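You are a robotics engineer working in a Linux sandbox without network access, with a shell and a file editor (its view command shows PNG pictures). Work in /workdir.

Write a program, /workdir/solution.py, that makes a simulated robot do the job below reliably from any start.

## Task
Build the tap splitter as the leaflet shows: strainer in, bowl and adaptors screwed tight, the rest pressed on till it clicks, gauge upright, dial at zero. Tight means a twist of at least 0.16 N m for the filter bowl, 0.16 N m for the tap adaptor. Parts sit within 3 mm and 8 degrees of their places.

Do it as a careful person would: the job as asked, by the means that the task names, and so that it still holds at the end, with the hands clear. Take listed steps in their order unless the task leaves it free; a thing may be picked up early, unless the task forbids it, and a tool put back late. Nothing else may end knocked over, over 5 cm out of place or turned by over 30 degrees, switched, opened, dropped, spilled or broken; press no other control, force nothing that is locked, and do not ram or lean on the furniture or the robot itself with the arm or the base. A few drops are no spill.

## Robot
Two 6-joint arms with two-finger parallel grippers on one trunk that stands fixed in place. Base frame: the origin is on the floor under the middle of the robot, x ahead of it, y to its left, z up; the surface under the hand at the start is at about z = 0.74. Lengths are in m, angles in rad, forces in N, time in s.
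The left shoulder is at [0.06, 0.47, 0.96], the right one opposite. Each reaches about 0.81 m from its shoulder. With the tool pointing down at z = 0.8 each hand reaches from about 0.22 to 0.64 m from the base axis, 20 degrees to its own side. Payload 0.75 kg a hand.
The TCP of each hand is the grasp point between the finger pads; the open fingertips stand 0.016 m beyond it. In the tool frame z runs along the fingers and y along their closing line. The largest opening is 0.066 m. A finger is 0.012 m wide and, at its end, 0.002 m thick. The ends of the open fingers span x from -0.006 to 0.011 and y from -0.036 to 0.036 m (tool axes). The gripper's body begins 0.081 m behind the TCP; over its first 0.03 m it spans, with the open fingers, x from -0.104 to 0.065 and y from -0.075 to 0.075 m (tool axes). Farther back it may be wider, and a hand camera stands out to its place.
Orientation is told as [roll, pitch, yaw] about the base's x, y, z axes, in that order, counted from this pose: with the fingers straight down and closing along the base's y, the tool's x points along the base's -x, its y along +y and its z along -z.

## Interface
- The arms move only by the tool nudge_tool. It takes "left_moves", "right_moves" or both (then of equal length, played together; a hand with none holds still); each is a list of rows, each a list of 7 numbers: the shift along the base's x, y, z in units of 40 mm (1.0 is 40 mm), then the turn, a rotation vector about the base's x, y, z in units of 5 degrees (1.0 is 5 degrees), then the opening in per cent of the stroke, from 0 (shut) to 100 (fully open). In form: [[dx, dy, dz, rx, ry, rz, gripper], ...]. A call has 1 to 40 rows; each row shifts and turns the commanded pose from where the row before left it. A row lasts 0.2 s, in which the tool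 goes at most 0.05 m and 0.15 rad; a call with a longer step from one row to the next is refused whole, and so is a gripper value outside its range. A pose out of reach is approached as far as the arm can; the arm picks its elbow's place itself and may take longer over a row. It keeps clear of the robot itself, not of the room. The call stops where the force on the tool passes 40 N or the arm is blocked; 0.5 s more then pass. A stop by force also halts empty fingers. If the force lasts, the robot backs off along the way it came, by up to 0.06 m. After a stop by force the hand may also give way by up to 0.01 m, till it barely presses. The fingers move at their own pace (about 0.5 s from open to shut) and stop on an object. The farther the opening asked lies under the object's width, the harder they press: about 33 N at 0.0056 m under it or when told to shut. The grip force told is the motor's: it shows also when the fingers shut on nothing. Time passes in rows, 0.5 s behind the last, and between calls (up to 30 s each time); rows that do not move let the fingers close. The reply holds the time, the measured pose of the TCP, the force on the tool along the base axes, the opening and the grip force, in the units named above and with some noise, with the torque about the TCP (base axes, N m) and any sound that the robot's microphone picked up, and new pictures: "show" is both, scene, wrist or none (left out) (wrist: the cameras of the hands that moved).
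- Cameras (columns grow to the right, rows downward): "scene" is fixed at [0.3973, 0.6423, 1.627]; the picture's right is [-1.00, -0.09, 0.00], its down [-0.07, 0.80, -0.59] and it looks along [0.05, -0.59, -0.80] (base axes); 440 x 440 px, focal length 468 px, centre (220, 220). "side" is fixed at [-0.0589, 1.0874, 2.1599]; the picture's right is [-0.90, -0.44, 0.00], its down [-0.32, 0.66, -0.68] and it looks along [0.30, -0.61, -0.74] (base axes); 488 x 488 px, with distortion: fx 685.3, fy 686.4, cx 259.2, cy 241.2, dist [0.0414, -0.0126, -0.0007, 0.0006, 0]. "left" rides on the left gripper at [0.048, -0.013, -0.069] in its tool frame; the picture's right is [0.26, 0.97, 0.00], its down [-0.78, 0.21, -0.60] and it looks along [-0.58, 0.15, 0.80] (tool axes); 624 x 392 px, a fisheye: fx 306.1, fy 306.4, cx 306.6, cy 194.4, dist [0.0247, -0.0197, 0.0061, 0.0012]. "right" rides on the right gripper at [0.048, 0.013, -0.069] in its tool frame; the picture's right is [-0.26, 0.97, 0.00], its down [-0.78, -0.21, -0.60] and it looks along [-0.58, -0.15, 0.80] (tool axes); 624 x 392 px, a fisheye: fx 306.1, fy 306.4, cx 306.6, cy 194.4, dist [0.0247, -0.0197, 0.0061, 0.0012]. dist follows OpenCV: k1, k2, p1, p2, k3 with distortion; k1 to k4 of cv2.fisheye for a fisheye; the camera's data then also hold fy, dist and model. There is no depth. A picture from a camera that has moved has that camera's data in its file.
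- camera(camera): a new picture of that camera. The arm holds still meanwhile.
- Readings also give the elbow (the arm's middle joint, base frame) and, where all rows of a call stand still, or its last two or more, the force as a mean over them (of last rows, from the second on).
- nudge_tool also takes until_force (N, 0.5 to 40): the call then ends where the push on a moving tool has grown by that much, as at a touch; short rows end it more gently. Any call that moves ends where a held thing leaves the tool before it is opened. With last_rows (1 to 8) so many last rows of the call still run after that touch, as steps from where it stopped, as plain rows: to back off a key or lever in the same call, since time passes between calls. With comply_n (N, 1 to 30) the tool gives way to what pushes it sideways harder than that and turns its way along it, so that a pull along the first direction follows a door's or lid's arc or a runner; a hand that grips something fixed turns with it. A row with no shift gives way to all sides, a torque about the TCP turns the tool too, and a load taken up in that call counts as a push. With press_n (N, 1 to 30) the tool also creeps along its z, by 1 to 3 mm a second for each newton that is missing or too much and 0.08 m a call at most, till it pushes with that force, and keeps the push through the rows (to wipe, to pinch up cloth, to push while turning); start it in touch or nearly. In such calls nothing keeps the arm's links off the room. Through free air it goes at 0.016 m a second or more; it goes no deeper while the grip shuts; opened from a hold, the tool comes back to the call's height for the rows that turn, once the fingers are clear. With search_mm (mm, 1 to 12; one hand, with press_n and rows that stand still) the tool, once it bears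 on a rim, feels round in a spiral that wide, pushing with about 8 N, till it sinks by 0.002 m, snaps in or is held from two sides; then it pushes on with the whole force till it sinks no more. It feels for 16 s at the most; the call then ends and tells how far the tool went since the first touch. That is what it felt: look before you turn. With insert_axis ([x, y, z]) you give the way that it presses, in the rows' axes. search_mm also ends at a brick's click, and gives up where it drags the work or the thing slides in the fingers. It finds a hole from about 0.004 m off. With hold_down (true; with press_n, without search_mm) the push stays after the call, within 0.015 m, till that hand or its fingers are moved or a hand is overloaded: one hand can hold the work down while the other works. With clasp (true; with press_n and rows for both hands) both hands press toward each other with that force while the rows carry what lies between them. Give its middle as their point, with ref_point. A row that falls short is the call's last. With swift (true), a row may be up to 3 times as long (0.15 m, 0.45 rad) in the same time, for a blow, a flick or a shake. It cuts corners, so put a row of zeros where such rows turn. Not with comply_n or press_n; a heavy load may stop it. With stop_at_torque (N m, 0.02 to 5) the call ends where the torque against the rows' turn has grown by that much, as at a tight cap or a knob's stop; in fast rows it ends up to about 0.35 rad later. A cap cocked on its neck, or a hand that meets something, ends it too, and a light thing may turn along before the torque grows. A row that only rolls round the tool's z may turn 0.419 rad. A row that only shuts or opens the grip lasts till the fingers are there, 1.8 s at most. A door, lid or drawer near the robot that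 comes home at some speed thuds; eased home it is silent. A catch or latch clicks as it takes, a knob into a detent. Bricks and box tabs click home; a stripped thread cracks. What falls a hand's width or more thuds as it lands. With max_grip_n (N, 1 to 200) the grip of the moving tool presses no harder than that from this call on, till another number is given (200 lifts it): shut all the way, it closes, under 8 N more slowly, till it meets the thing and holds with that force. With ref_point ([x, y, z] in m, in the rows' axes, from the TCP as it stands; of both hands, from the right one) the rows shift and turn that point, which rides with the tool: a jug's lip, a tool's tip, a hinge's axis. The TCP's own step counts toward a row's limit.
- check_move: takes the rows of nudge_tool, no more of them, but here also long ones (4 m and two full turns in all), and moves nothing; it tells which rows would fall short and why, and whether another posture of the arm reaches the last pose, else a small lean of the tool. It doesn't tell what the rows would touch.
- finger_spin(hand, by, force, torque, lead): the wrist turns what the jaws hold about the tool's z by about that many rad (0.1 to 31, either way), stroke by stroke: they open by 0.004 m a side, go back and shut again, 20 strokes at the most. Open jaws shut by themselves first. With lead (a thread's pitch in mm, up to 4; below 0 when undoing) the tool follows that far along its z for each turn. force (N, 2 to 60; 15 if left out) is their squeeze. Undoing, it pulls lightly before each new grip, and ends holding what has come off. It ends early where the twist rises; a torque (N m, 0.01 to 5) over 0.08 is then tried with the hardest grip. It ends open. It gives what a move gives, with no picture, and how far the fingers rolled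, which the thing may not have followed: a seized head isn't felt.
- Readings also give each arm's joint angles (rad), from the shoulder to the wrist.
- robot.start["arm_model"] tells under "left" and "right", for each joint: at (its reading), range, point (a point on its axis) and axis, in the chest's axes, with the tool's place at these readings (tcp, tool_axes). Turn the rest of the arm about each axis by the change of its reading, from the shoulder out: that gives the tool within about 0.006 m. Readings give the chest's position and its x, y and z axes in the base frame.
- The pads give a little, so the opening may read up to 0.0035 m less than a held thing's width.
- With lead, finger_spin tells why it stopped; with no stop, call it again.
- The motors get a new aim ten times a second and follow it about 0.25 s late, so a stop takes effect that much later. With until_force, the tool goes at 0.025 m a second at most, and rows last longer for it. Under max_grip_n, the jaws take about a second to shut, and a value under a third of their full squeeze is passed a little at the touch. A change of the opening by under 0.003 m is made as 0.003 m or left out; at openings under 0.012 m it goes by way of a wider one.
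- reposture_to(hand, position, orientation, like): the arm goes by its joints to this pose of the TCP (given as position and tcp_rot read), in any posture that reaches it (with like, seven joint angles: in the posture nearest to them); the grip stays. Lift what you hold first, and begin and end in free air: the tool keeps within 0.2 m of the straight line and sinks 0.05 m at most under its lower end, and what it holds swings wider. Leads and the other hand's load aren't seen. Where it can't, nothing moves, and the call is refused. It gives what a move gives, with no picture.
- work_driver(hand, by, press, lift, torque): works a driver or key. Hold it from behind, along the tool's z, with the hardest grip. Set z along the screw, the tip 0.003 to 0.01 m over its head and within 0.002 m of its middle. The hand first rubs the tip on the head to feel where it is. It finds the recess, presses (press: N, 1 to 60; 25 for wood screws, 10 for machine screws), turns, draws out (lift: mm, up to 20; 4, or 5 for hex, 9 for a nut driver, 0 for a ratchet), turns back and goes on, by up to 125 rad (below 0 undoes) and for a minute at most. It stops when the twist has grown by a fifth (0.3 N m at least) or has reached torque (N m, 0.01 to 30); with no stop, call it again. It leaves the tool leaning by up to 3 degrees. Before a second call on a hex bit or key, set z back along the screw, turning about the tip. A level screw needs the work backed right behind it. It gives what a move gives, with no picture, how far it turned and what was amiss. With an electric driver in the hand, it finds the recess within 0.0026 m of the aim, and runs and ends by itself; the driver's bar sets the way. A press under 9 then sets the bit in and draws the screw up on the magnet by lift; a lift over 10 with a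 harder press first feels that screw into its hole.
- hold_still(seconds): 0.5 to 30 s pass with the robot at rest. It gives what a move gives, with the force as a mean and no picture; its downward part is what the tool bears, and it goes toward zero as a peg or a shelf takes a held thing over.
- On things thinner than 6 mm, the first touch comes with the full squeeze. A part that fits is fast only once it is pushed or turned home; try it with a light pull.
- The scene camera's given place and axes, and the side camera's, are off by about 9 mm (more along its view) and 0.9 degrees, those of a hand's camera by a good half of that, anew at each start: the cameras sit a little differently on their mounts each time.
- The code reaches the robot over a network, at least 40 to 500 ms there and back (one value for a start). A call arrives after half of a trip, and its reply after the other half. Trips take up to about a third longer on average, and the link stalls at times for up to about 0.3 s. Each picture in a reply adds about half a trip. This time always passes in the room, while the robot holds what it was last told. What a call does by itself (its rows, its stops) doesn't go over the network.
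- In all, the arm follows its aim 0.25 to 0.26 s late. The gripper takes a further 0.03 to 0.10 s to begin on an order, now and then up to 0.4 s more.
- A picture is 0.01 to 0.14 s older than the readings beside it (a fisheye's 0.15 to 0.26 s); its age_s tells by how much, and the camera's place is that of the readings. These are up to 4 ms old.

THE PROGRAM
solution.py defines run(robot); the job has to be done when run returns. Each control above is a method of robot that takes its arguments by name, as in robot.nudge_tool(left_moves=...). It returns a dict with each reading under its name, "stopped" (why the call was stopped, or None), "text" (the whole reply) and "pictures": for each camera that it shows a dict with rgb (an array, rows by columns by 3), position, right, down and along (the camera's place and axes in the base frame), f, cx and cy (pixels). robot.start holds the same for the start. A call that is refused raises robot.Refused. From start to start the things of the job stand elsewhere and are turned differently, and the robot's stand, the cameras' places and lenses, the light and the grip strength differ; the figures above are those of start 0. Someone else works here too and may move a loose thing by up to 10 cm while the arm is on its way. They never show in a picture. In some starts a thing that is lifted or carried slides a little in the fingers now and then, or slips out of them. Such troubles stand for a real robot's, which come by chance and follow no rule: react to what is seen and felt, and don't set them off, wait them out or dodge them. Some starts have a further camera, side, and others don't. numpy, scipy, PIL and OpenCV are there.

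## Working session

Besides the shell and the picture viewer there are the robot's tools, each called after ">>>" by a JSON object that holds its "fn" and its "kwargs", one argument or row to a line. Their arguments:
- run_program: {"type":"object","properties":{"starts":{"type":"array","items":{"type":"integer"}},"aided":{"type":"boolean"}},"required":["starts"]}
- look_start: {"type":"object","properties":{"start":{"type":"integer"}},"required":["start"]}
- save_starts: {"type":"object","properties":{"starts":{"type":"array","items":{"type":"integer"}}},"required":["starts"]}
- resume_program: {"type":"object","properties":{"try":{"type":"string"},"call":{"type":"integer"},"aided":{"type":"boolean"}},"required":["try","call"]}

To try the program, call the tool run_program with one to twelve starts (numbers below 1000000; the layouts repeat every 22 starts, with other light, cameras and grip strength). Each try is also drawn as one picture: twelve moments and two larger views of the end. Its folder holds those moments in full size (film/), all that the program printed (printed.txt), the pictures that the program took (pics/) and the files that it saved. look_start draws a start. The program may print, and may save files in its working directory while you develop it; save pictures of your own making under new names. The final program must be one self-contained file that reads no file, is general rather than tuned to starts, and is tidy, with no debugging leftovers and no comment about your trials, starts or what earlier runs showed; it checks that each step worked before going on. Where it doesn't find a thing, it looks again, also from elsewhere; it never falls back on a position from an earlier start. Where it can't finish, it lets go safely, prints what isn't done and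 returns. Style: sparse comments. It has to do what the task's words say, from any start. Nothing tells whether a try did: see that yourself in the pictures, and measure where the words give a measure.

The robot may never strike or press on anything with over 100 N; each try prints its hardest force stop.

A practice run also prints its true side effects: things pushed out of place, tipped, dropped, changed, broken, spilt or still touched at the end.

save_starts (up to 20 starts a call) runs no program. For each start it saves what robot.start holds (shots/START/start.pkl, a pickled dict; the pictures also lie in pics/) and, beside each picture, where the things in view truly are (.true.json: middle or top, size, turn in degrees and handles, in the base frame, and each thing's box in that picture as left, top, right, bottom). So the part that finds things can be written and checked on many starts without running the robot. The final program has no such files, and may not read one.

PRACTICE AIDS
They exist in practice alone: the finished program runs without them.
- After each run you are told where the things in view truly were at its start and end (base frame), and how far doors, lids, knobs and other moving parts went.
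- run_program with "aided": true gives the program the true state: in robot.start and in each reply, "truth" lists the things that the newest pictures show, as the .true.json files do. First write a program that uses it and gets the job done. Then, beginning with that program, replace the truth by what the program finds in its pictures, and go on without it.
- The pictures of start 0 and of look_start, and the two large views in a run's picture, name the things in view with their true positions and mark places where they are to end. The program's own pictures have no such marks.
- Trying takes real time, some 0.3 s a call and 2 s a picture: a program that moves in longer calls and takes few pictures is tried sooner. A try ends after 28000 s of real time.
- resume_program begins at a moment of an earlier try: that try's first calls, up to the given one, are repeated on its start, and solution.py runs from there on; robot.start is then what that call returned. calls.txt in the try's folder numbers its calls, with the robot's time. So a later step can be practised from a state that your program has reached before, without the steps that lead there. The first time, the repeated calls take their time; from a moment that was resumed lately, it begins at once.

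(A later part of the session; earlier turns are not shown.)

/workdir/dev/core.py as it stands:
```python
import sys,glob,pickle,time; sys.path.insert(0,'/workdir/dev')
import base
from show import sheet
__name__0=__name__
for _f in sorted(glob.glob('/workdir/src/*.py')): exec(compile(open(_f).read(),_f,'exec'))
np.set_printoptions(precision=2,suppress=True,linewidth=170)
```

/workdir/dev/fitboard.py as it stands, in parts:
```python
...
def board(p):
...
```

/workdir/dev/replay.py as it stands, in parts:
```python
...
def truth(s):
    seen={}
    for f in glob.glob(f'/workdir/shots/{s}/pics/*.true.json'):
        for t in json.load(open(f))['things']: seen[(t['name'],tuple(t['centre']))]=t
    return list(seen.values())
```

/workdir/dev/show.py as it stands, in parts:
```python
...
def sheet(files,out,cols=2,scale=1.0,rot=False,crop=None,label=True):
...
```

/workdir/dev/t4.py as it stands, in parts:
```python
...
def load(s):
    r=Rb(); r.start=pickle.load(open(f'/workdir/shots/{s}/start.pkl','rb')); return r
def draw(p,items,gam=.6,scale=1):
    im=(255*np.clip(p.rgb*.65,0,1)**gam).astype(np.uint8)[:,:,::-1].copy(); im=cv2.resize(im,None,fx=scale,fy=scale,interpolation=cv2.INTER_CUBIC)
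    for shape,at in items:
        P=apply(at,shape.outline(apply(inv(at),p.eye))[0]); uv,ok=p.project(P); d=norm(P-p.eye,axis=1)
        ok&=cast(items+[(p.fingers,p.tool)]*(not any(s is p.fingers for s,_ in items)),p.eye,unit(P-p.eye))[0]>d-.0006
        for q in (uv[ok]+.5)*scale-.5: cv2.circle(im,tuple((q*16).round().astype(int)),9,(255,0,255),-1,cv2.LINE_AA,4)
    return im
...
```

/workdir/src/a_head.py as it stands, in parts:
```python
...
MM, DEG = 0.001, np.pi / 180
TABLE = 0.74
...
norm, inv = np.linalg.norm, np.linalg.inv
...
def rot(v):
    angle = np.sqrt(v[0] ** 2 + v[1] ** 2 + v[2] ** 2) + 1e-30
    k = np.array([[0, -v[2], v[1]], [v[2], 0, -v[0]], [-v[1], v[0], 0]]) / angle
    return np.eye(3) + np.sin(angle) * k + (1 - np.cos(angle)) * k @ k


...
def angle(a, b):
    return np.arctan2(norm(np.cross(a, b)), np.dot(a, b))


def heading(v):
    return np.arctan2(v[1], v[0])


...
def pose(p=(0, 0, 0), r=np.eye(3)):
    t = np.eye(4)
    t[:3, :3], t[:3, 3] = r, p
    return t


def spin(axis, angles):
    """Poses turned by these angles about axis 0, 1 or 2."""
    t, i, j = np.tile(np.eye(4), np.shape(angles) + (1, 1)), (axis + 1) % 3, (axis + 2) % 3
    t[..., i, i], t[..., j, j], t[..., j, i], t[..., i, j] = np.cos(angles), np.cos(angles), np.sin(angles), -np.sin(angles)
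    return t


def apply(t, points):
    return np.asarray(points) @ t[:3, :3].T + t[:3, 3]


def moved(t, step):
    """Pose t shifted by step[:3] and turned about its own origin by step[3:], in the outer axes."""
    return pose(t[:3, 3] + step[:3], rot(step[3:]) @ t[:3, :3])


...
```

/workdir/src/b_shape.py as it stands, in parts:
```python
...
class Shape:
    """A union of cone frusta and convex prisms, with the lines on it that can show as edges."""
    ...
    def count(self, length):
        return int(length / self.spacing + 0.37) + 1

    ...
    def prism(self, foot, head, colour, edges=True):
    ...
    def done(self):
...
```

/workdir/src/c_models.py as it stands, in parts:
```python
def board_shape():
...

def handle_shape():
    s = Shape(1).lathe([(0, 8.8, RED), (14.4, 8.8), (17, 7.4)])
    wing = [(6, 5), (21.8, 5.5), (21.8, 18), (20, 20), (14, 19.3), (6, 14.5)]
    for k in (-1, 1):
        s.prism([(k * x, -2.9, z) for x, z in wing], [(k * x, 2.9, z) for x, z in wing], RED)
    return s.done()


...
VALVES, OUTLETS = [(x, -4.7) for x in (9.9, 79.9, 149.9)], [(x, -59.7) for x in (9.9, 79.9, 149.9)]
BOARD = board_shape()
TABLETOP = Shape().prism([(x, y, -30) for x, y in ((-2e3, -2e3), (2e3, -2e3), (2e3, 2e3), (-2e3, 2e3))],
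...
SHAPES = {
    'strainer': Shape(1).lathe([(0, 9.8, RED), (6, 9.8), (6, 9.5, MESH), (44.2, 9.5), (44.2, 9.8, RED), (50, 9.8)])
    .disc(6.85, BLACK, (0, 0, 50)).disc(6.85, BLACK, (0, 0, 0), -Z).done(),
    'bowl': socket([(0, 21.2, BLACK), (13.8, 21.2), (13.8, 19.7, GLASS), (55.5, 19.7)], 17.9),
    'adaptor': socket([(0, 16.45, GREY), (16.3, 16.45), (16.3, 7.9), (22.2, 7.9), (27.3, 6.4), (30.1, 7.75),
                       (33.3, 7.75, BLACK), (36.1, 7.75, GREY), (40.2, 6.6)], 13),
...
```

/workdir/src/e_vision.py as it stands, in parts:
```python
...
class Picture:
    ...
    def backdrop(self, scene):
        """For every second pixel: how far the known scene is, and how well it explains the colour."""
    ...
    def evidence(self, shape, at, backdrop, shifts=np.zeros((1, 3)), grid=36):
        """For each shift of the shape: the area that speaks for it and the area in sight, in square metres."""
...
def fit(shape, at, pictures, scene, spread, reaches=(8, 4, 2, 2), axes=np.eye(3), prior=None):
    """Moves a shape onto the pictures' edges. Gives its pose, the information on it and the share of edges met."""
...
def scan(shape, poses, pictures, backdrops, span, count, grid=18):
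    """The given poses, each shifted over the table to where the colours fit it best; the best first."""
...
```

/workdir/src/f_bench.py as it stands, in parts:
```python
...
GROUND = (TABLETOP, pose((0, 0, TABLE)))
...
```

View /workdir/view/v.png

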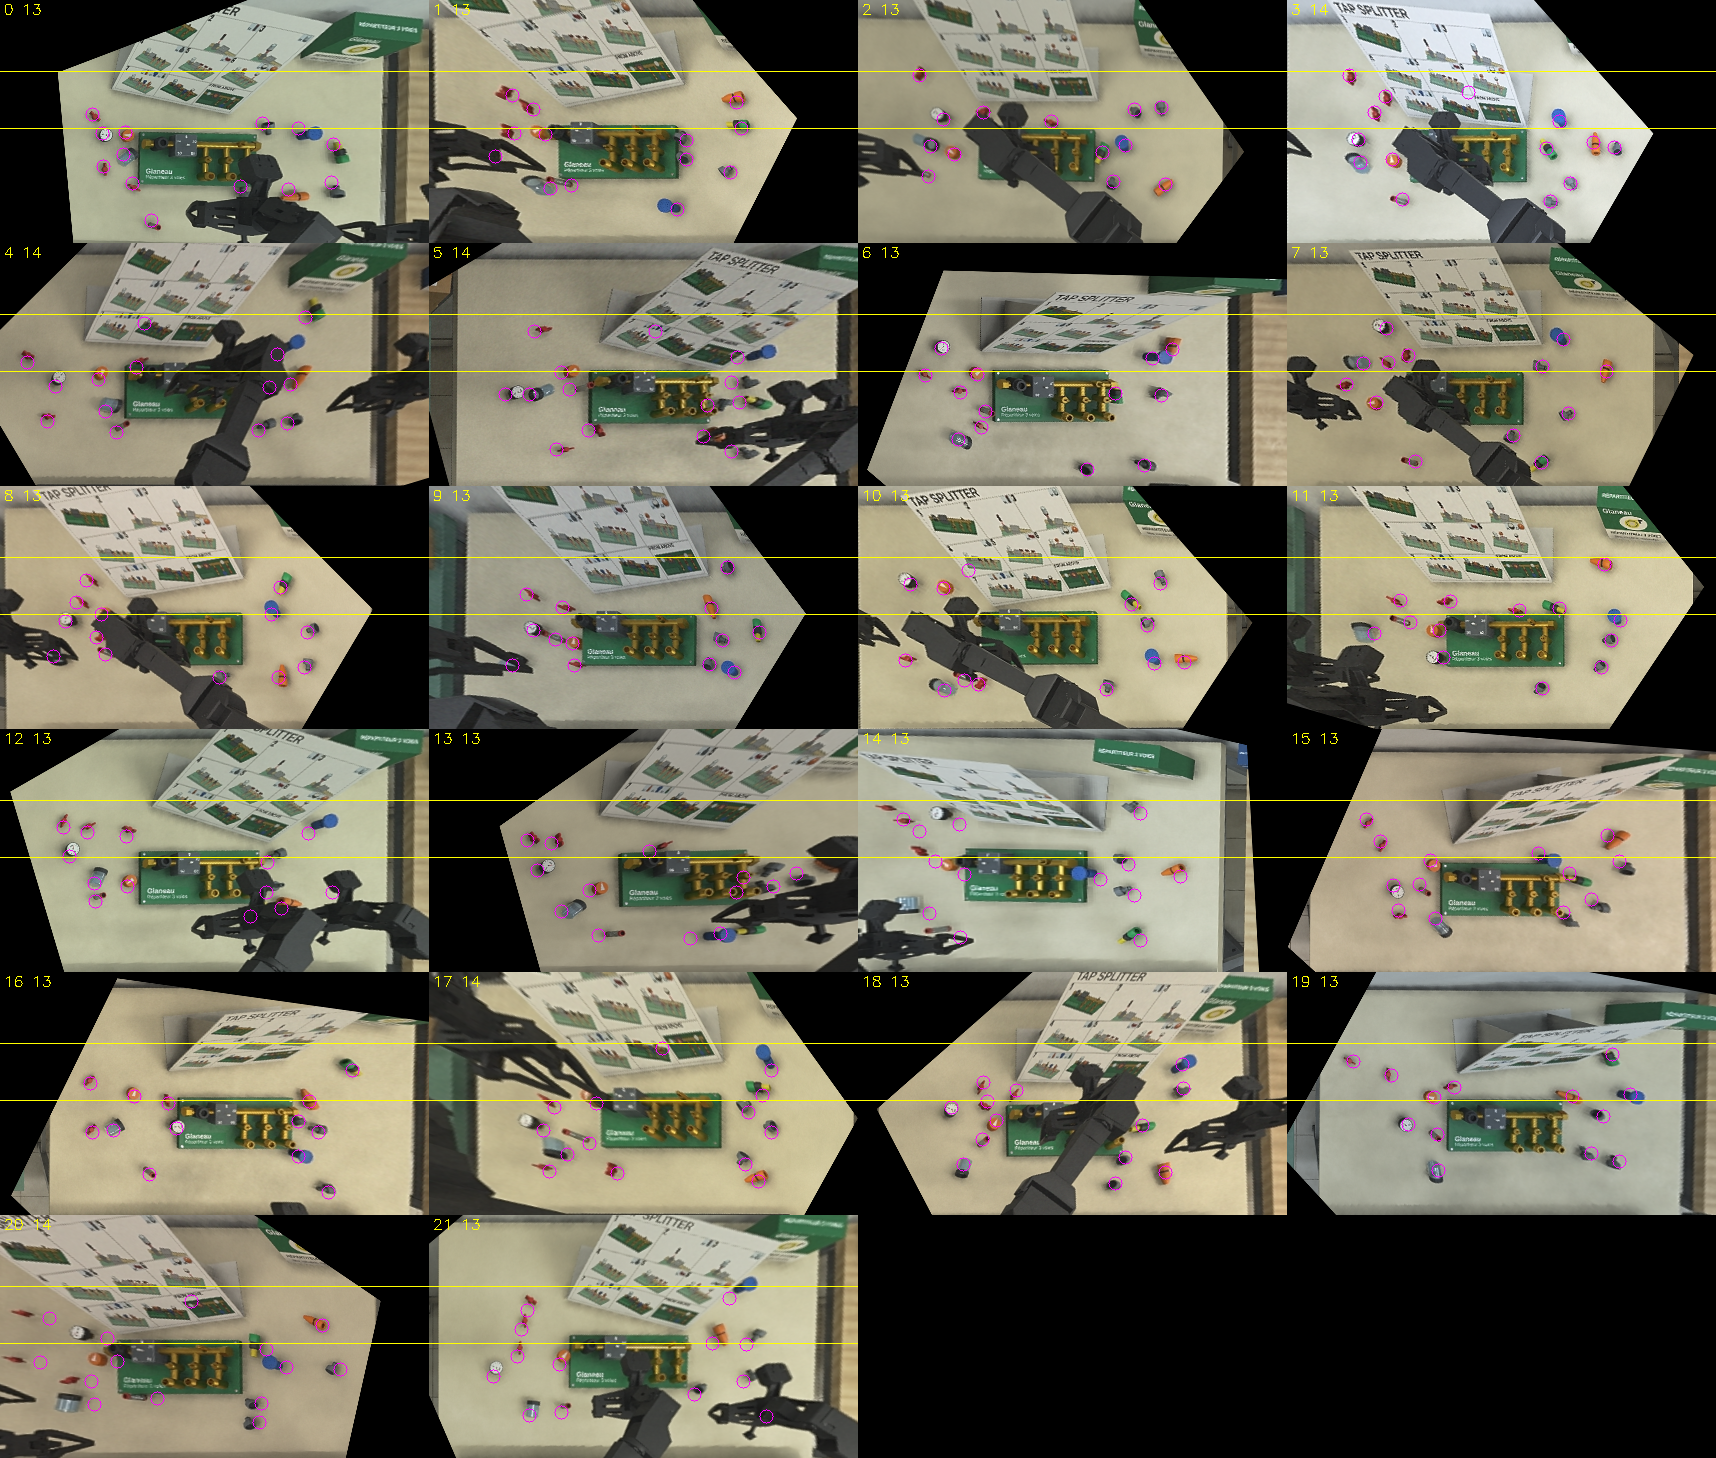

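```bash
cd /workdir && python3 - <<'EOF'
s=open('src/c_models.py').read()
s=s.replace('''def handle_shape():''','''def leaflet_shape():
    def face(u, v, proud=0.0):
        return u, v * 0.485 - 0.875 * proud, v * 0.875 + 0.485 * proud

    side = [(0, 0), face(0, 297)[1:], (150, 260), (190, 0)]
    s = Shape(6).prism([(-210, y, z) for y, z in side], [(210, y, z) for y, z in side], PAPER)
    sketch = np.array([(-58, 37), (-40, 64), (58, 44), (42, 14)])
    for outline, colour in ([([(73, 19), (195, 19), (195, 74), (73, 74)], GREEN), (sketch, GREEN), (sketch + (-131, 181), GREEN)]
                            + [(sketch * 0.9 + (134 * i, 3 + 84 * j), PRINT) for i, j in ((-1, 0), (-1, 1), (0, 1), (1, 1))]):
        s.prism([face(u, v) for u, v in outline], [face(u, v, 0.3) for u, v in outline], colour)
    return s.done()


def handle_shape():''')
s=s.replace("BOARD = board_shape()","BOARD, LEAFLET = board_shape(), leaflet_shape()")
open('src/c_models.py','w').write(s)
EOF
cd dev && cat > t11.py <<'EOF'
from replay import *
ims=[]
for s in (0,2,9,13,15,17):
    b,pics,extra=pickle.load(open(f'/tmp/b{s}.pkl','rb')); t0=time.time()
    scene=[GROUND,(BOARD,b.board)]
    use=[pics[i] for i in (0,4,7,11)]
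    bd=[p.backdrop(scene) for p in use]
    at=scan(LEAFLET,[pose((.68,b.board[1,3],TABLE),rot(Z*a*DEG)) for a in range(-110,-69,10)],use,bd,.15,21,50)[0]
    at=scan(LEAFLET,[moved(at,np.r_[0,0,0,0,0,a*DEG]) for a in range(-6,7,3)],use,bd,.02,9,60)[0]
    a0=at
    at,H,met=fit(LEAFLET,at,use,scene,[.03,.03,1e-4,1e-4,1e-4,.1],(12,6,3))
    print(s,apply(a0,[0,.092,0]),heading(a0[:3,0])/DEG,apply(at,[0,.092,0])*1e3,heading(at[:3,0])/DEG,met,time.time()-t0,[t['centre'] for t in truth(s) if 'leaf' in t['name']])
    ims+=[draw(p,[(LEAFLET,at),(BOARD,b.board)]) for p in (pics[0],pics[4],pics[11])]
sheet(ims,'/workdir/view/v.png',3,.75)
EOF
python3 t11.py
```

```text
0 [0.8  0.09 0.74] -100.0 [803.64  93.08 740.43] -100.67408011345684 0.6889877327946954 1.9613842964172363 []
2 [0.8  0.08 0.74] -90.0 [794.68  79.9  740.41] -88.41915646019194 0.6613351886442764 1.972750186920166 []
9 [ 0.81 -0.07  0.74] -83.0 [805.02 -66.58 740.4 ] -82.06141847822869 0.6087046294015346 1.9474728107452393 []
13 [ 0.8  -0.09  0.74] -97.0 [794.89 -95.73 740.44] -98.3702530781649 0.6746159161445956 2.0107321739196777 []
15 [ 0.8  -0.06  0.74] -76.99999999999999 [798.43 -65.1  740.38] -78.87371772285812 0.6443528589985966 2.0435659885406494 []
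17 [ 0.78 -0.12  0.74] -83.0 [ 774.7  -117.53  740.4 ] -83.12783690467208 0.6337027097241017 2.0251693725585938 [[0.783, -0.119, 0.873]]
```

```bash
cd /workdir && cat > src/g_parts.py <<'EOF'


COUNTS = dict(strainer=1, bowl=1, adaptor=3, handle=3, dial=1, gauge=1, connector=1, sprinkler=1, nozzle=1)
KEY_COLOURS = dict(strainer=(RED, MESH), bowl=(GLASS,), adaptor=(GREY,), handle=(RED,), dial=(ORANGE,), gauge=(WHITE,),
                   connector=(LIME, YELLOW), sprinkler=(BLUE,), nozzle=(ORANGE,))
KEYED = dict(handle=np.pi, dial=2 * np.pi, gauge=2 * np.pi)
ON_TABLE = [0.01, 0.01, 3e-4, 2e-3, 2e-3, 0.5]


def rests(kind):
    """The poses in which a part can lie on the table, with its middle over the origin."""
    shape, tilts = SHAPES[kind], np.arange(-1, 182) * DEG
    heights = -((shape.corners - shape.middle) @ spin(0, tilts)[:, 2, :3].T).min(0)
    stable = [i for i in range(1, 182) if heights[i] <= heights[max(i - 6, 0):i + 7].min()]
    return [pose((0, 0, TABLE + heights[i])) @ spin(0, tilts[i]) @ pose(-shape.middle) for i in stable]


RESTS = {kind: rests(kind)[:2] if kind == 'strainer' else rests(kind) for kind in SHAPES}


class Part:
    def __init__(self, kind, at=None, score=0.0):
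        self.kind, self.shape, self.pose, self.score = kind, SHAPES[kind], at, score

    @property
    def middle(self):
        return apply(self.pose, self.shape.middle)


def judge(shape, at, pictures, backdrops):
    """The share of the shape's visible area whose colours speak for it."""
    support, area = sum(p.evidence(shape, at, b) for p, b in zip(pictures, backdrops))[:, 0]
    return support / (area + 0.5 * shape.radius ** 2)


def examine(kind, spot, pictures, backdrops, scene):
    """The part of this kind that best explains what the pictures show at a spot of the table."""
    shape, poses = SHAPES[kind], []
    for rest in RESTS[kind]:
        period = KEYED.get(kind, 0) if abs(rest[2, 2]) > 0.99 else 2 * np.pi
        poses += [pose((*spot[:2], 0)) @ spin(2, a) @ rest for a in np.arange(0, period + 1e-3 * (not period), 22.5 * DEG)]
    best = Part(kind)
    for at in scan(shape, poses, pictures, backdrops, 0.018, 10)[:3]:
        at, _, met = fit(shape, at, pictures, scene, ON_TABLE, (5, 3, 2))
        score = judge(shape, at, pictures, backdrops) * met ** 0.5
        if score > best.score:
            best = Part(kind, at, score)
    return best


def search(wanted, pictures, scene):
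    """Parts of the wanted kinds (a list, with repeats) that the pictures show and the scene lacks."""
    backdrops = [p.backdrop(scene) for p in pictures]
    grid = np.stack(np.meshgrid(np.arange(0.22, 0.86, 0.004), np.arange(-0.72, 0.72, 0.004), TABLE, indexing='ij'), -1)[:, :, 0]
    candidates = []
    for kind in sorted(set(wanted)):
        points = grid + Z * (0.028 if kind in ('gauge', 'sprinkler') else 0.016)
        votes, seen = np.zeros((2, len(pictures), *grid.shape[:2]))
        for i, (p, b) in enumerate(zip(pictures, backdrops)):
            each, seen[i] = zip(*[p.votes(points, colour, b) for colour in KEY_COLOURS[kind]])[0], None
        
EOF
cd dev && python3 - <<'EOF'
import re
s=open('/workdir/src/g_parts.py').read()
s=s[:s.index("        votes, seen = np.zeros")]+'''        votes, seen = map(np.array, zip(*[p.votes(points, KEY_COLOURS[kind], b) for p, b in zip(pictures, backdrops)]))
        heat = ndimage.gaussian_filter(votes.sum(0) / (seen.sum(0) + 0.5), 1.5)
        peaks = np.argwhere((heat == ndimage.maximum_filter(heat, 11)) & (heat > 0.07))
        for i, j in sorted(peaks, key=lambda p: -heat[tuple(p)])[:wanted.count(kind) + 3]:
            views = seen[:, max(i - 3, 0):i + 4, max(j - 3, 0):j + 4].mean((1, 2)) ** 2 / [norm(p.eye - grid[i, j]) for p in pictures]
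            chosen = [k for k in np.argsort(-views)[:3] if views[k] > 0]
            candidates.append(examine(kind, grid[i, j], [pictures[k] for k in chosen], [backdrops[k] for k in chosen], scene))
            candidates[-1].heat = heat[i, j]
    found = []
    for part in sorted(candidates, key=lambda p: -p.score):
        if (part.score > 0.3 and sum(p.kind == part.kind for p in found) < wanted.count(part.kind)
                and all(norm(p.middle - part.middle) > 0.025 for p in found)):
            found.append(part)
    search.candidates = candidates
    return found
'''
s=s.replace('''KEY_COLOURS = dict(strainer=(RED, MESH), bowl=(GLASS,), adaptor=(GREY,), handle=(RED,), dial=(ORANGE,), gauge=(WHITE,),
                   connector=(LIME, YELLOW), sprinkler=(BLUE,), nozzle=(ORANGE,))''','''KEY_COLOURS = dict(strainer=(RED, MESH), bowl=(GLASS,), adaptor=(GREY,), handle=(RED,), dial=(ORANGE,), gauge=(WHITE,),
                   connector=(LIME, YELLOW), sprinkler=(BLUE,), nozzle=(ORANGE,))''')
s=s.replace("p.votes(points, KEY_COLOURS[kind], b) for p, b in zip(pictures, backdrops)]))","p.votes(points, np.reshape(KEY_COLOURS[kind], (-1, 1, 1)), b)\n                                          for p, b in zip(pictures, backdrops)]))")
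s=s.replace("votes.sum(0) / (seen.sum(0) + 0.5)","votes.max(1).sum(0) / (seen.sum(0) + 0.5)")
open('/workdir/src/g_parts.py','w').write(s)
EOF
cat > t12.py <<'EOF'
from replay import *
NAME={'mesh strainer':'strainer','filter bowl':'bowl','tap adaptor':'adaptor','valve handle':'handle','timer dial':'dial','pressure gauge':'gauge','hose connector':'connector','sprinkler head':'sprinkler','spray nozzle':'nozzle'}
def leaflet(b,pics):
    scene=[GROUND,(BOARD,b.board)]
    use=[pics[i] for i in (0,4,7,11)]
    bd=[p.backdrop(scene) for p in use]
    at=scan(LEAFLET,[pose((.68,b.board[1,3],TABLE),rot(Z*a*DEG)) for a in range(-110,-69,10)],use,bd,.15,21,50)[0]
    at=scan(LEAFLET,[moved(at,np.r_[0,0,0,0,0,a*DEG]) for a in range(-6,7,3)],use,bd,.02,9,60)[0]
    return fit(LEAFLET,at,use,scene,[.03,.03,1e-4,1e-4,1e-4,.1],(12,6,3))[0]
if __name__=='__main__':
  print({k:[round(angle(r[:3,2],Z)/DEG) for r in v] for k,v in RESTS.items()})
  for s in map(int,sys.argv[1:]):
    b,pics,extra=pickle.load(open(f'/tmp/b{s}.pkl','rb')); t0=time.time()
    scene=[GROUND,(BOARD,b.board),(LEAFLET,leaflet(b,pics))]
    found=search([k for k,n in COUNTS.items() for _ in range(n)],pics,scene)
    print('start',s,len(found),round(time.time()-t0,1))
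    for t in truth(s):
        if t['name'] not in NAME: continue
        c=[p for p in search.candidates if p.pose is not None and p.kind==NAME[t['name']] and norm(p.middle-t['centre'])<.03]
        if not c: print('  MISSING',t); continue
        p=max(c,key=lambda p:p.score)
        print('  ',p.kind.ljust(9),'*' if p in found else 'NO',(p.middle-t['centre'])*1e3,'score %.2f heat %.2f'%(p.score,p.heat),'tilt',round(angle(p.pose[:3,2],Z)/DEG),t['tilt'],'yaw',round(heading(p.pose[:3,2 if t['tilt']>20 else 0])/DEG),t['yaw'])
    T=np.array([t['centre'] for t in truth(s)])
    print('  rejected',[(p.kind,round(p.score,2),round(p.heat,2),bool(norm(T-p.middle,axis=1).min()<.03)) for p in search.candidates if p not in found and p.score>.2])
EOF
python3 t12.py 0 2 9 13 15 17
```

```text
{'strainer': [0, 90], 'bowl': [0, 92, 180], 'adaptor': [0, 112, 180], 'handle': [0, 90, 146, 180], 'dial': [0, 90, 180], 'gauge': [0, 53, 180], 'connector': [0, 93, 180], 'sprinkler': [0, 77, 180], 'nozzle': [0, 95, 180]}
start 0 12 14.8
  MISSING {'name': 'mesh strainer', 'centre': [0.278, 0.171, 0.765], 'size': [0.02, 0.02, 0.05], 'yaw': -138.0, 'tilt': 0, 'foot_top_z': [0.74, 0.79], 'box': [258, -41, 282, -20]}
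   bowl      * [ 6.37 -1.92 -1.69] score 0.64 heat 0.81 tilt 92 90 yaw 127 129.0
   adaptor   * [ 5.02 -2.42 -1.25] score 0.64 heat 0.84 tilt 112 112 yaw 8 8.0
   adaptor   * [ 4.34 -1.23 -0.27] score 0.70 heat 0.85 tilt 112 112 yaw -153 -152.0
   adaptor   * [ 5.07 -0.82 -0.89] score 0.71 heat 0.78 tilt 112 112 yaw -19 -61.0
   handle    * [ 4.98 -2.78 -0.66] score 0.59 heat 0.63 tilt 0 0 yaw 49 -132.0
   handle    * [ 6.17 -2.06 -0.43] score 0.59 heat 0.64 tilt 0 0 yaw 62 -118.0
   handle    * [ 5.29 -1.92 -0.44] score 0.55 heat 0.64 tilt 0 0 yaw 5 -176.0
   dial      * [ 5.04 -2.82 -0.98] score 0.55 heat 0.69 tilt 0 0 yaw -5 -3.0
   gauge     * [ 5.17 -2.35 -0.79] score 0.62 heat 0.81 tilt 0 0 yaw -5 -9.0
   connector * [ 4.96 -0.69 -0.3 ] score 0.61 heat 0.64 tilt 93 93 yaw 17 16.0
   sprinkler * [ 4.68 -1.84 -1.94] score 0.67 heat 0.78 tilt 0 0 yaw -1 -8.0
   nozzle    * [ 4.9  -0.78 -0.5 ] score 0.55 heat 0.76 tilt 95 95 yaw 97 97.0
  rejected [('adaptor', np.float64(0.33), np.float64(0.77), False), ('adaptor', np.float64(0.28), np.float64(0.72), False), ('adaptor', np.float64(0.32), np.float64(0.72), True), ('connector', np.float64(0.6), np.float64(0.8), True), ('dial', np.float64(0.41), np.float64(0.79), True), ('dial', np.float64(0.4), np.float64(0.76), True), ('nozzle', np.float64(0.55), np.float64(0.79), True), ('strainer', np.float64(0.24), np.float64(0.76), False), ('strainer', np.float64(0.26), np.float64(0.71), False), ('strainer', np.float64(0.23), np.float64(0.7), True), ('strainer', np.float64(0.2), np.float64(0.69), False)]
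start 2 12 14.5
  MISSING {'name': 'mesh strainer', 'centre': [0.433, 0.454, 0.765], 'size': [0.02, 0.02, 0.05], 'yaw': 138.0, 'tilt': 0, 'foot_top_z': [0.74, 0.79], 'box': [450, 145, 472, 172]}
   bowl      * [-0.53  3.43 -1.46] score 0.67 heat 0.76 tilt 92 90 yaw 70 71.0
   adaptor   * [ 4.28  3.43 -0.48] score 0.67 heat 0.82 tilt 112 112 yaw 1 -12.0
   adaptor   * [ 3.4   5.23 -0.36] score 0.63 heat 0.84 tilt 112 112 yaw 45 -3.0
   adaptor   * [ 4.19  6.16 -0.86] score 0.63 heat 0.84 tilt 112 112 yaw -168 -167.0
   handle    * [-2.97  6.15 -1.14] score 0.59 heat 0.66 tilt 0 0 yaw 159 -23.0
   handle    * [ 0.36  4.91 -0.08] score 0.64 heat 0.73 tilt 0 0 yaw 111 110.0
   handle    * [ 2.27  5.89 -1.19] score 0.56 heat 0.64 tilt 0 0 yaw 76 75.0
   dial      * [-0.58  4.45 -1.92] score 0.60 heat 0.66 tilt 0 0 yaw 143 143.0
   gauge     * [-0.59  5.17 -0.56] score 0.63 heat 0.84 tilt 0 0 yaw 157 158.0
   connector * [ 3.43  4.44 -0.1 ] score 0.58 heat 0.76 tilt 93 93 yaw 157 -124.0
   sprinkler * [ 3.86  5.32 -1.35] score 0.65 heat 0.82 tilt 0 0 yaw -1 -101.0
   nozzle    * [4.87 3.57 0.09] score 0.60 heat 0.76 tilt 95 95 yaw -49 -116.0
  rejected [('adaptor', np.float64(0.29), np.float64(0.78), False), ('adaptor', np.float64(0.31), np.float64(0.77), True), ('adaptor', np.float64(0.3), np.float64(0.67), False), ('connector', np.float64(0.58), np.float64(0.62), True), ('dial', np.float64(0.39), np.float64(0.76), True), ('dial', np.float64(0.39), np.float64(0.76), True), ('nozzle', np.float64(0.6), np.float64(0.76), True), ('strainer', np.float64(0.26), np.float64(0.71), True), ('strainer', np.float64(0.22), np.float64(0.7), True)]
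start 9 11 14.5
  MISSING {'name': 'mesh strainer', 'centre': [0.512, 0.257, 0.765], 'size': [0.02, 0.02, 0.05], 'yaw': 77.0, 'tilt': 0, 'foot_top_z': [0.74, 0.79], 'box': [341, 167, 355, 196]}
   bowl      * [ 8.41 -7.35 -1.8 ] score 0.63 heat 0.80 tilt 92 90 yaw 137 137.0
   adaptor   * [-1.64 -7.27 -0.98] score 0.66 heat 0.81 tilt 112 112 yaw 4 -8.0
  MISSING {'name': 'tap adaptor', 'centre': [0.511, -0.326, 0.754], 'size': [0.033, 0.033, 0.04], 'yaw': -107.0, 'tilt': 112, 'foot_top_z': [0.731, 0.777], 'box': [33, 91, 56, 118]}
   adaptor   * [ -5.16 -11.89  -0.63] score 0.56 heat 0.84 tilt 112 112 yaw 91 118.0
   handle    * [  4.75 -10.54  -0.33] score 0.61 heat 0.69 tilt 0 0 yaw 85 88.0
   handle    * [  6.59 -10.91  -0.85] score 0.58 heat 0.61 tilt 0 0 yaw 43 -136.0
   handle    * [ 4.5  -6.62 -0.82] score 0.60 heat 0.62 tilt 0 0 yaw 85 86.0
   dial      * [ 4.66 -8.69 -1.71] score 0.58 heat 0.64 tilt 0 0 yaw -96 -95.0
   gauge     * [ 6.47 -9.43 -1.37] score 0.63 heat 0.82 tilt 0 0 yaw -18 -13.0
   connector * [-5.34 -7.54  0.78] score 0.51 heat 0.77 tilt 93 93 yaw -177 -176.0
   sprinkler * [-3.09 -7.34 -0.56] score 0.66 heat 0.75 tilt 0 0 yaw 0 27.0
   nozzle    * [-3.21 -9.49 -0.22] score 0.55 heat 0.82 tilt 95 95 yaw -164 -163.0
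  rejected [('adaptor', np.float64(0.29), np.float64(0.79), False), ('adaptor', np.float64(0.32), np.float64(0.69), True), ('adaptor', np.float64(0.27), np.float64(0.69), False), ('adaptor', np.float64(0.25), np.float64(0.67), False), ('connector', np.float64(0.51), np.float64(0.61), True), ('dial', np.float64(0.27), np.float64(0.82), True), ('dial', np.float64(0.29), np.float64(0.82), True), ('gauge', np.float64(0.22), np.float64(0.44), True), ('nozzle', np.float64(0.55), np.float64(0.82), True), ('strainer', np.float64(0.23), np.float64(0.79), False), ('strainer', np.float64(0.21), np.float64(0.77), False), ('strainer', np.float64(0.24), np.float64(0.74), False), ('strainer', np.float64(0.21), np.float64(0.74), False)]
start 13 12 15.2
  MISSING {'name': 'mesh strainer', 'centre': [0.329, 0.107, 0.765], 'size': [0.02, 0.02, 0.05], 'yaw': 165.0, 'tilt': 0, 'foot_top_z': [0.74, 0.79], 'box': [364, 49, 398, 80]}
   bowl      * [ 1.2  -3.41 -2.69] score 0.68 heat 0.80 tilt 92 90 yaw 128 128.0
   adaptor   * [-1.71 -3.39 -1.18] score 0.68 heat 0.82 tilt 112 112 yaw 152 152.0
   adaptor   * [-2.25 -2.54 -0.61] score 0.67 heat 0.79 tilt 112 112 yaw -42 -9.0
   adaptor   * [-1.54 -2.29 -0.92] score 0.69 heat 0.82 tilt 112 112 yaw 3 4.0
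   handle    * [ 0.11 -5.23 -1.3 ] score 0.59 heat 0.62 tilt 0 0 yaw 42 -137.0
   handle    * [-0.34 -3.53 -1.21] score 0.52 heat 0.61 tilt 0 0 yaw 115 -65.0
   handle    * [ 0.17 -4.56 -0.9 ] score 0.61 heat 0.66 tilt 0 0 yaw 16 -164.0
   dial      * [-0.17 -3.26 -0.85] score 0.63 heat 0.63 tilt 0 0 yaw -82 -81.0
   gauge     * [ 1.16 -4.2  -1.47] score 0.65 heat 0.82 tilt 0 0 yaw 28 51.0
   connector * [-1.09 -2.16  0.56] score 0.56 heat 0.60 tilt 93 93 yaw 96 96.0
   sprinkler * [-1.38 -2.45 -1.28] score 0.67 heat 0.82 tilt 0 0 yaw -1 173.0
   nozzle    * [-2.47 -2.87 -0.42] score 0.57 heat 0.80 tilt 95 95 yaw 65 -2.0
  rejected [('adaptor', np.float64(0.29), np.float64(0.8), False), ('adaptor', np.float64(0.34), np.float64(0.74), True), ('adaptor', np.float64(0.31), np.float64(0.72), False), ('connector', np.float64(0.55), np.float64(0.66), True), ('dial', np.float64(0.37), np.float64(0.8), True), ('dial', np.float64(0.38), np.float64(0.74), True), ('dial', np.float64(0.63), np.float64(0.55), True), ('nozzle', np.float64(0.57), np.float64(0.74), True), ('nozzle', np.float64(0.21), np.float64(0.63), True), ('nozzle', np.float64(0.21), np.float64(0.55), True), ('strainer', np.float64(0.27), np.float64(0.79), False)]
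start 15 12 13.9
  MISSING {'name': 'mesh strainer', 'centre': [0.505, 0.235, 0.765], 'size': [0.02, 0.02, 0.05], 'yaw': -168.0, 'tilt': 0, 'foot_top_z': [0.74, 0.79], 'box': [357, 184, 373, 211]}
   bowl      * [ 3.4  -2.85 -0.53] score 0.67 heat 0.85 tilt 92 90 yaw 44 44.0
   adaptor   * [ 2.58 -2.36 -0.59] score 0.70 heat 0.82 tilt 112 112 yaw 1 -97.0
   adaptor   * [ 1.56 -2.18  0.06] score 0.68 heat 0.74 tilt 112 112 yaw 95 95.0
   adaptor   * [ 0.91 -2.36 -0.35] score 0.69 heat 0.77 tilt 112 112 yaw -42 -42.0
   handle    * [ 3.49 -2.72 -0.05] score 0.62 heat 0.61 tilt 0 0 yaw 96 -84.0
   handle    * [ 3.   -3.68 -1.34] score 0.61 heat 0.71 tilt 0 0 yaw 154 154.0
   handle    * [ 2.9  -3.31 -0.96] score 0.61 heat 0.70 tilt 0 0 yaw 141 140.0
   dial      * [ 2.89 -3.54 -1.13] score 0.56 heat 0.71 tilt 0 0 yaw 13 14.0
   gauge     * [ 3.68 -2.45 -0.7 ] score 0.65 heat 0.81 tilt 0 0 yaw 98 102.0
   connector * [ 1.96 -2.74 -0.42] score 0.57 heat 0.65 tilt 93 93 yaw 75 75.0
   sprinkler * [ 1.09 -3.15 -0.79] score 0.67 heat 0.85 tilt 0 0 yaw -1 90.0
   nozzle    * [ 0.5  -2.9  -1.14] score 0.61 heat 0.80 tilt 95 95 yaw 136 136.0
  rejected [('adaptor', np.float64(0.26), np.float64(0.74), False), ('adaptor', np.float64(0.35), np.float64(0.73), False), ('adaptor', np.float64(0.25), np.float64(0.67), False), ('connector', np.float64(0.54), np.float64(0.68), True), ('dial', np.float64(0.39), np.float64(0.81), True), ('dial', np.float64(0.35), np.float64(0.8), True), ('nozzle', np.float64(0.6), np.float64(0.81), True), ('nozzle', np.float64(0.2), np.float64(0.71), True), ('strainer', np.float64(0.23), np.float64(0.74), False)]
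start 17 12 15.3
  MISSING {'name': 'mesh strainer', 'centre': [0.449, 0.137, 0.765], 'size': [0.02, 0.02, 0.05], 'yaw': 94.0, 'tilt': 0, 'foot_top_z': [0.74, 0.79], 'box': [249, 92, 276, 129]}
   bowl      * [-5.28  1.89 -2.14] score 0.70 heat 0.88 tilt 92 90 yaw 7 7.0
   adaptor   * [-4.64  1.08  0.3 ] score 0.66 heat 0.75 tilt 112 112 yaw 130 -162.0
   adaptor   * [-4.64  1.4  -0.51] score 0.64 heat 0.73 tilt 112 112 yaw -38 -39.0
   adaptor   * [-4.92  1.98 -0.62] score 0.66 heat 0.80 tilt 112 112 yaw 80 80.0
   handle    * [-6.05  0.55 -0.54] score 0.60 heat 0.64 tilt 0 0 yaw 41 -139.0
   handle    * [-4.8   1.3  -0.56] score 0.58 heat 0.61 tilt 0 0 yaw 81 -99.0
   handle    * [-4.96  1.53 -0.45] score 0.58 heat 0.67 tilt 0 0 yaw 165 -16.0
   dial      * [-5.93  2.15 -1.65] score 0.62 heat 0.63 tilt 0 0 yaw 93 93.0
   gauge     * [-5.15  1.51 -0.76] score 0.59 heat 0.80 tilt 0 0 yaw 90 -79.0
   connector * [-5.39  1.1  -0.21] score 0.59 heat 0.42 tilt 93 93 yaw -90 -90.0
   sprinkler * [-4.87  2.34 -2.94] score 0.58 heat 0.70 tilt 0 0 yaw -1 74.0
   nozzle    * [-4.46  1.04 -0.12] score 0.55 heat 0.74 tilt 95 95 yaw 105 106.0
  rejected [('adaptor', np.float64(0.22), np.float64(0.73), False), ('adaptor', np.float64(0.3), np.float64(0.72), False), ('adaptor', np.float64(0.23), np.float64(0.7), False), ('bowl', np.float64(0.21), np.float64(0.27), False), ('connector', np.float64(0.59), np.float64(0.67), True), ('dial', np.float64(0.41), np.float64(0.74), True), ('dial', np.float64(0.45), np.float64(0.73), True), ('dial', np.float64(0.57), np.float64(0.55), True), ('nozzle', np.float64(0.35), np.float64(0.73), True), ('strainer', np.float64(0.22), np.float64(0.77), False), ('strainer', np.float64(0.2), np.float64(0.72), False)]
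```

```bash
cd /workdir && python3 - <<'EOF'
s=open('src/g_parts.py').read()
a=s.index("        points = grid + Z *"); b=s.index("        peaks = np.argwhere")
s=s[:a]+'''        heat = 0
        for colour, height in SIGNS[kind]:
            votes, seen = map(np.array, zip(*[p.votes(grid + Z * height * MM, colour, b) for p, b in zip(pictures, backdrops)]))
            share = votes.sum(0) / (seen.sum(0) + 1)
            heat = np.maximum(heat, ndimage.gaussian_filter(share, 1.3) - ndimage.gaussian_filter(share, 8))
'''+s[b:]
a=s.index("KEY_COLOURS = "); b=s.index("KEYED =")
s=s[:a]+'''# Telling colours of each kind, with their heights over the table.
SIGNS = dict(strainer=[(RED, 48), (RED, 10)], bowl=[(GLASS, 25)], adaptor=[(GREY, 16)], handle=[(RED, 12)],
             dial=[(ORANGE, 14)], gauge=[(WHITE, 30), (BRASS, 22)], connector=[(LIME, 16)], sprinkler=[(BLUE, 30)],
             nozzle=[(ORANGE, 18)])
'''+s[b:]
s=s.replace("[:wanted.count(kind) + 3]","[:wanted.count(kind) + (6 if kind == 'strainer' else 3)]").replace("heat > 0.07","heat > 0.1")
s=s.replace("stable = [i for i in range(1, 182) if heights[i] <= heights[max(i - 6, 0):i + 7].min()]","stable = [i for i in range(1, 182) if heights[i] <= heights[max(i - 15, 0):i + 16].min()]")
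open('src/g_parts.py','w').write(s)
s=open('dev/t12.py').read()
s=s.replace("        print('  ',p.kind.ljust(9)","        if p not in found or p.kind=='strainer' or p.score<.5: print('  ',p.kind.ljust(9)")
s=s.replace("(p.kind,round(p.score,2),round(p.heat,2),bool(norm(T-p.middle,axis=1).min()<.03)) for p in search.candidates if p not in found and p.score>.2]","(p.kind,float(round(p.score,2)),float(round(p.heat,2)),bool(norm(T-p.middle,axis=1).min()<.03)) for p in search.candidates if p not in found and p.score>.3]")
open('dev/t12.py','w').write(s)
EOF
cd dev && python3 t12.py 0 2 9 13 15 17
```

```text
{'strainer': [0, 90], 'bowl': [0, 92, 180], 'adaptor': [0, 112, 180], 'handle': [0, 90, 146, 180], 'dial': [0, 90, 180], 'gauge': [0, 53, 180], 'connector': [0, 93, 180], 'sprinkler': [0, 77, 180], 'nozzle': [0, 95, 180]}
start 0 13 15.0
   strainer  * [ 5.97 -1.56 -0.03] score 0.42 heat 0.39 tilt 0 0 yaw 2 -138.0
  rejected [('adaptor', 0.32, 0.48, True), ('dial', 0.41, 0.61, True), ('dial', 0.4, 0.56, True), ('nozzle', 0.55, 0.61, True)]
start 2 13 14.5
   strainer  * [-0.66  3.6  -0.43] score 0.37 heat 0.36 tilt 0 0 yaw 0 138.0
  rejected [('adaptor', 0.31, 0.53, True), ('dial', 0.39, 0.58, True), ('dial', 0.39, 0.56, True), ('nozzle', 0.6, 0.57, True)]
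start 9 13 14.5
   strainer  * [ 6.12 -8.85 -0.81] score 0.39 heat 0.41 tilt 0 0 yaw 2 77.0
  rejected [('adaptor', 0.32, 0.48, True), ('nozzle', 0.55, 0.6, True)]
start 13 13 13.5
   strainer  * [ 0.08 -1.71  0.08] score 0.46 heat 0.39 tilt 0 0 yaw 1 165.0
  rejected [('adaptor', 0.34, 0.52, True), ('dial', 0.37, 0.61, True), ('dial', 0.38, 0.54, True), ('nozzle', 0.57, 0.55, True)]
start 15 13 14.5
   strainer  * [ 4.48 -3.21 -0.48] score 0.46 heat 0.39 tilt 0 0 yaw -1 -168.0
  rejected [('dial', 0.39, 0.61, True), ('dial', 0.35, 0.57, True), ('nozzle', 0.6, 0.59, True)]
start 17 13 15.9
   strainer  * [-4.48  1.46 -0.57] score 0.39 heat 0.39 tilt 0 0 yaw 1 94.0
  rejected [('dial', 0.41, 0.55, True), ('dial', 0.45, 0.54, True), ('dial', 0.57, 0.46, True), ('nozzle', 0.35, 0.55, True)]
```

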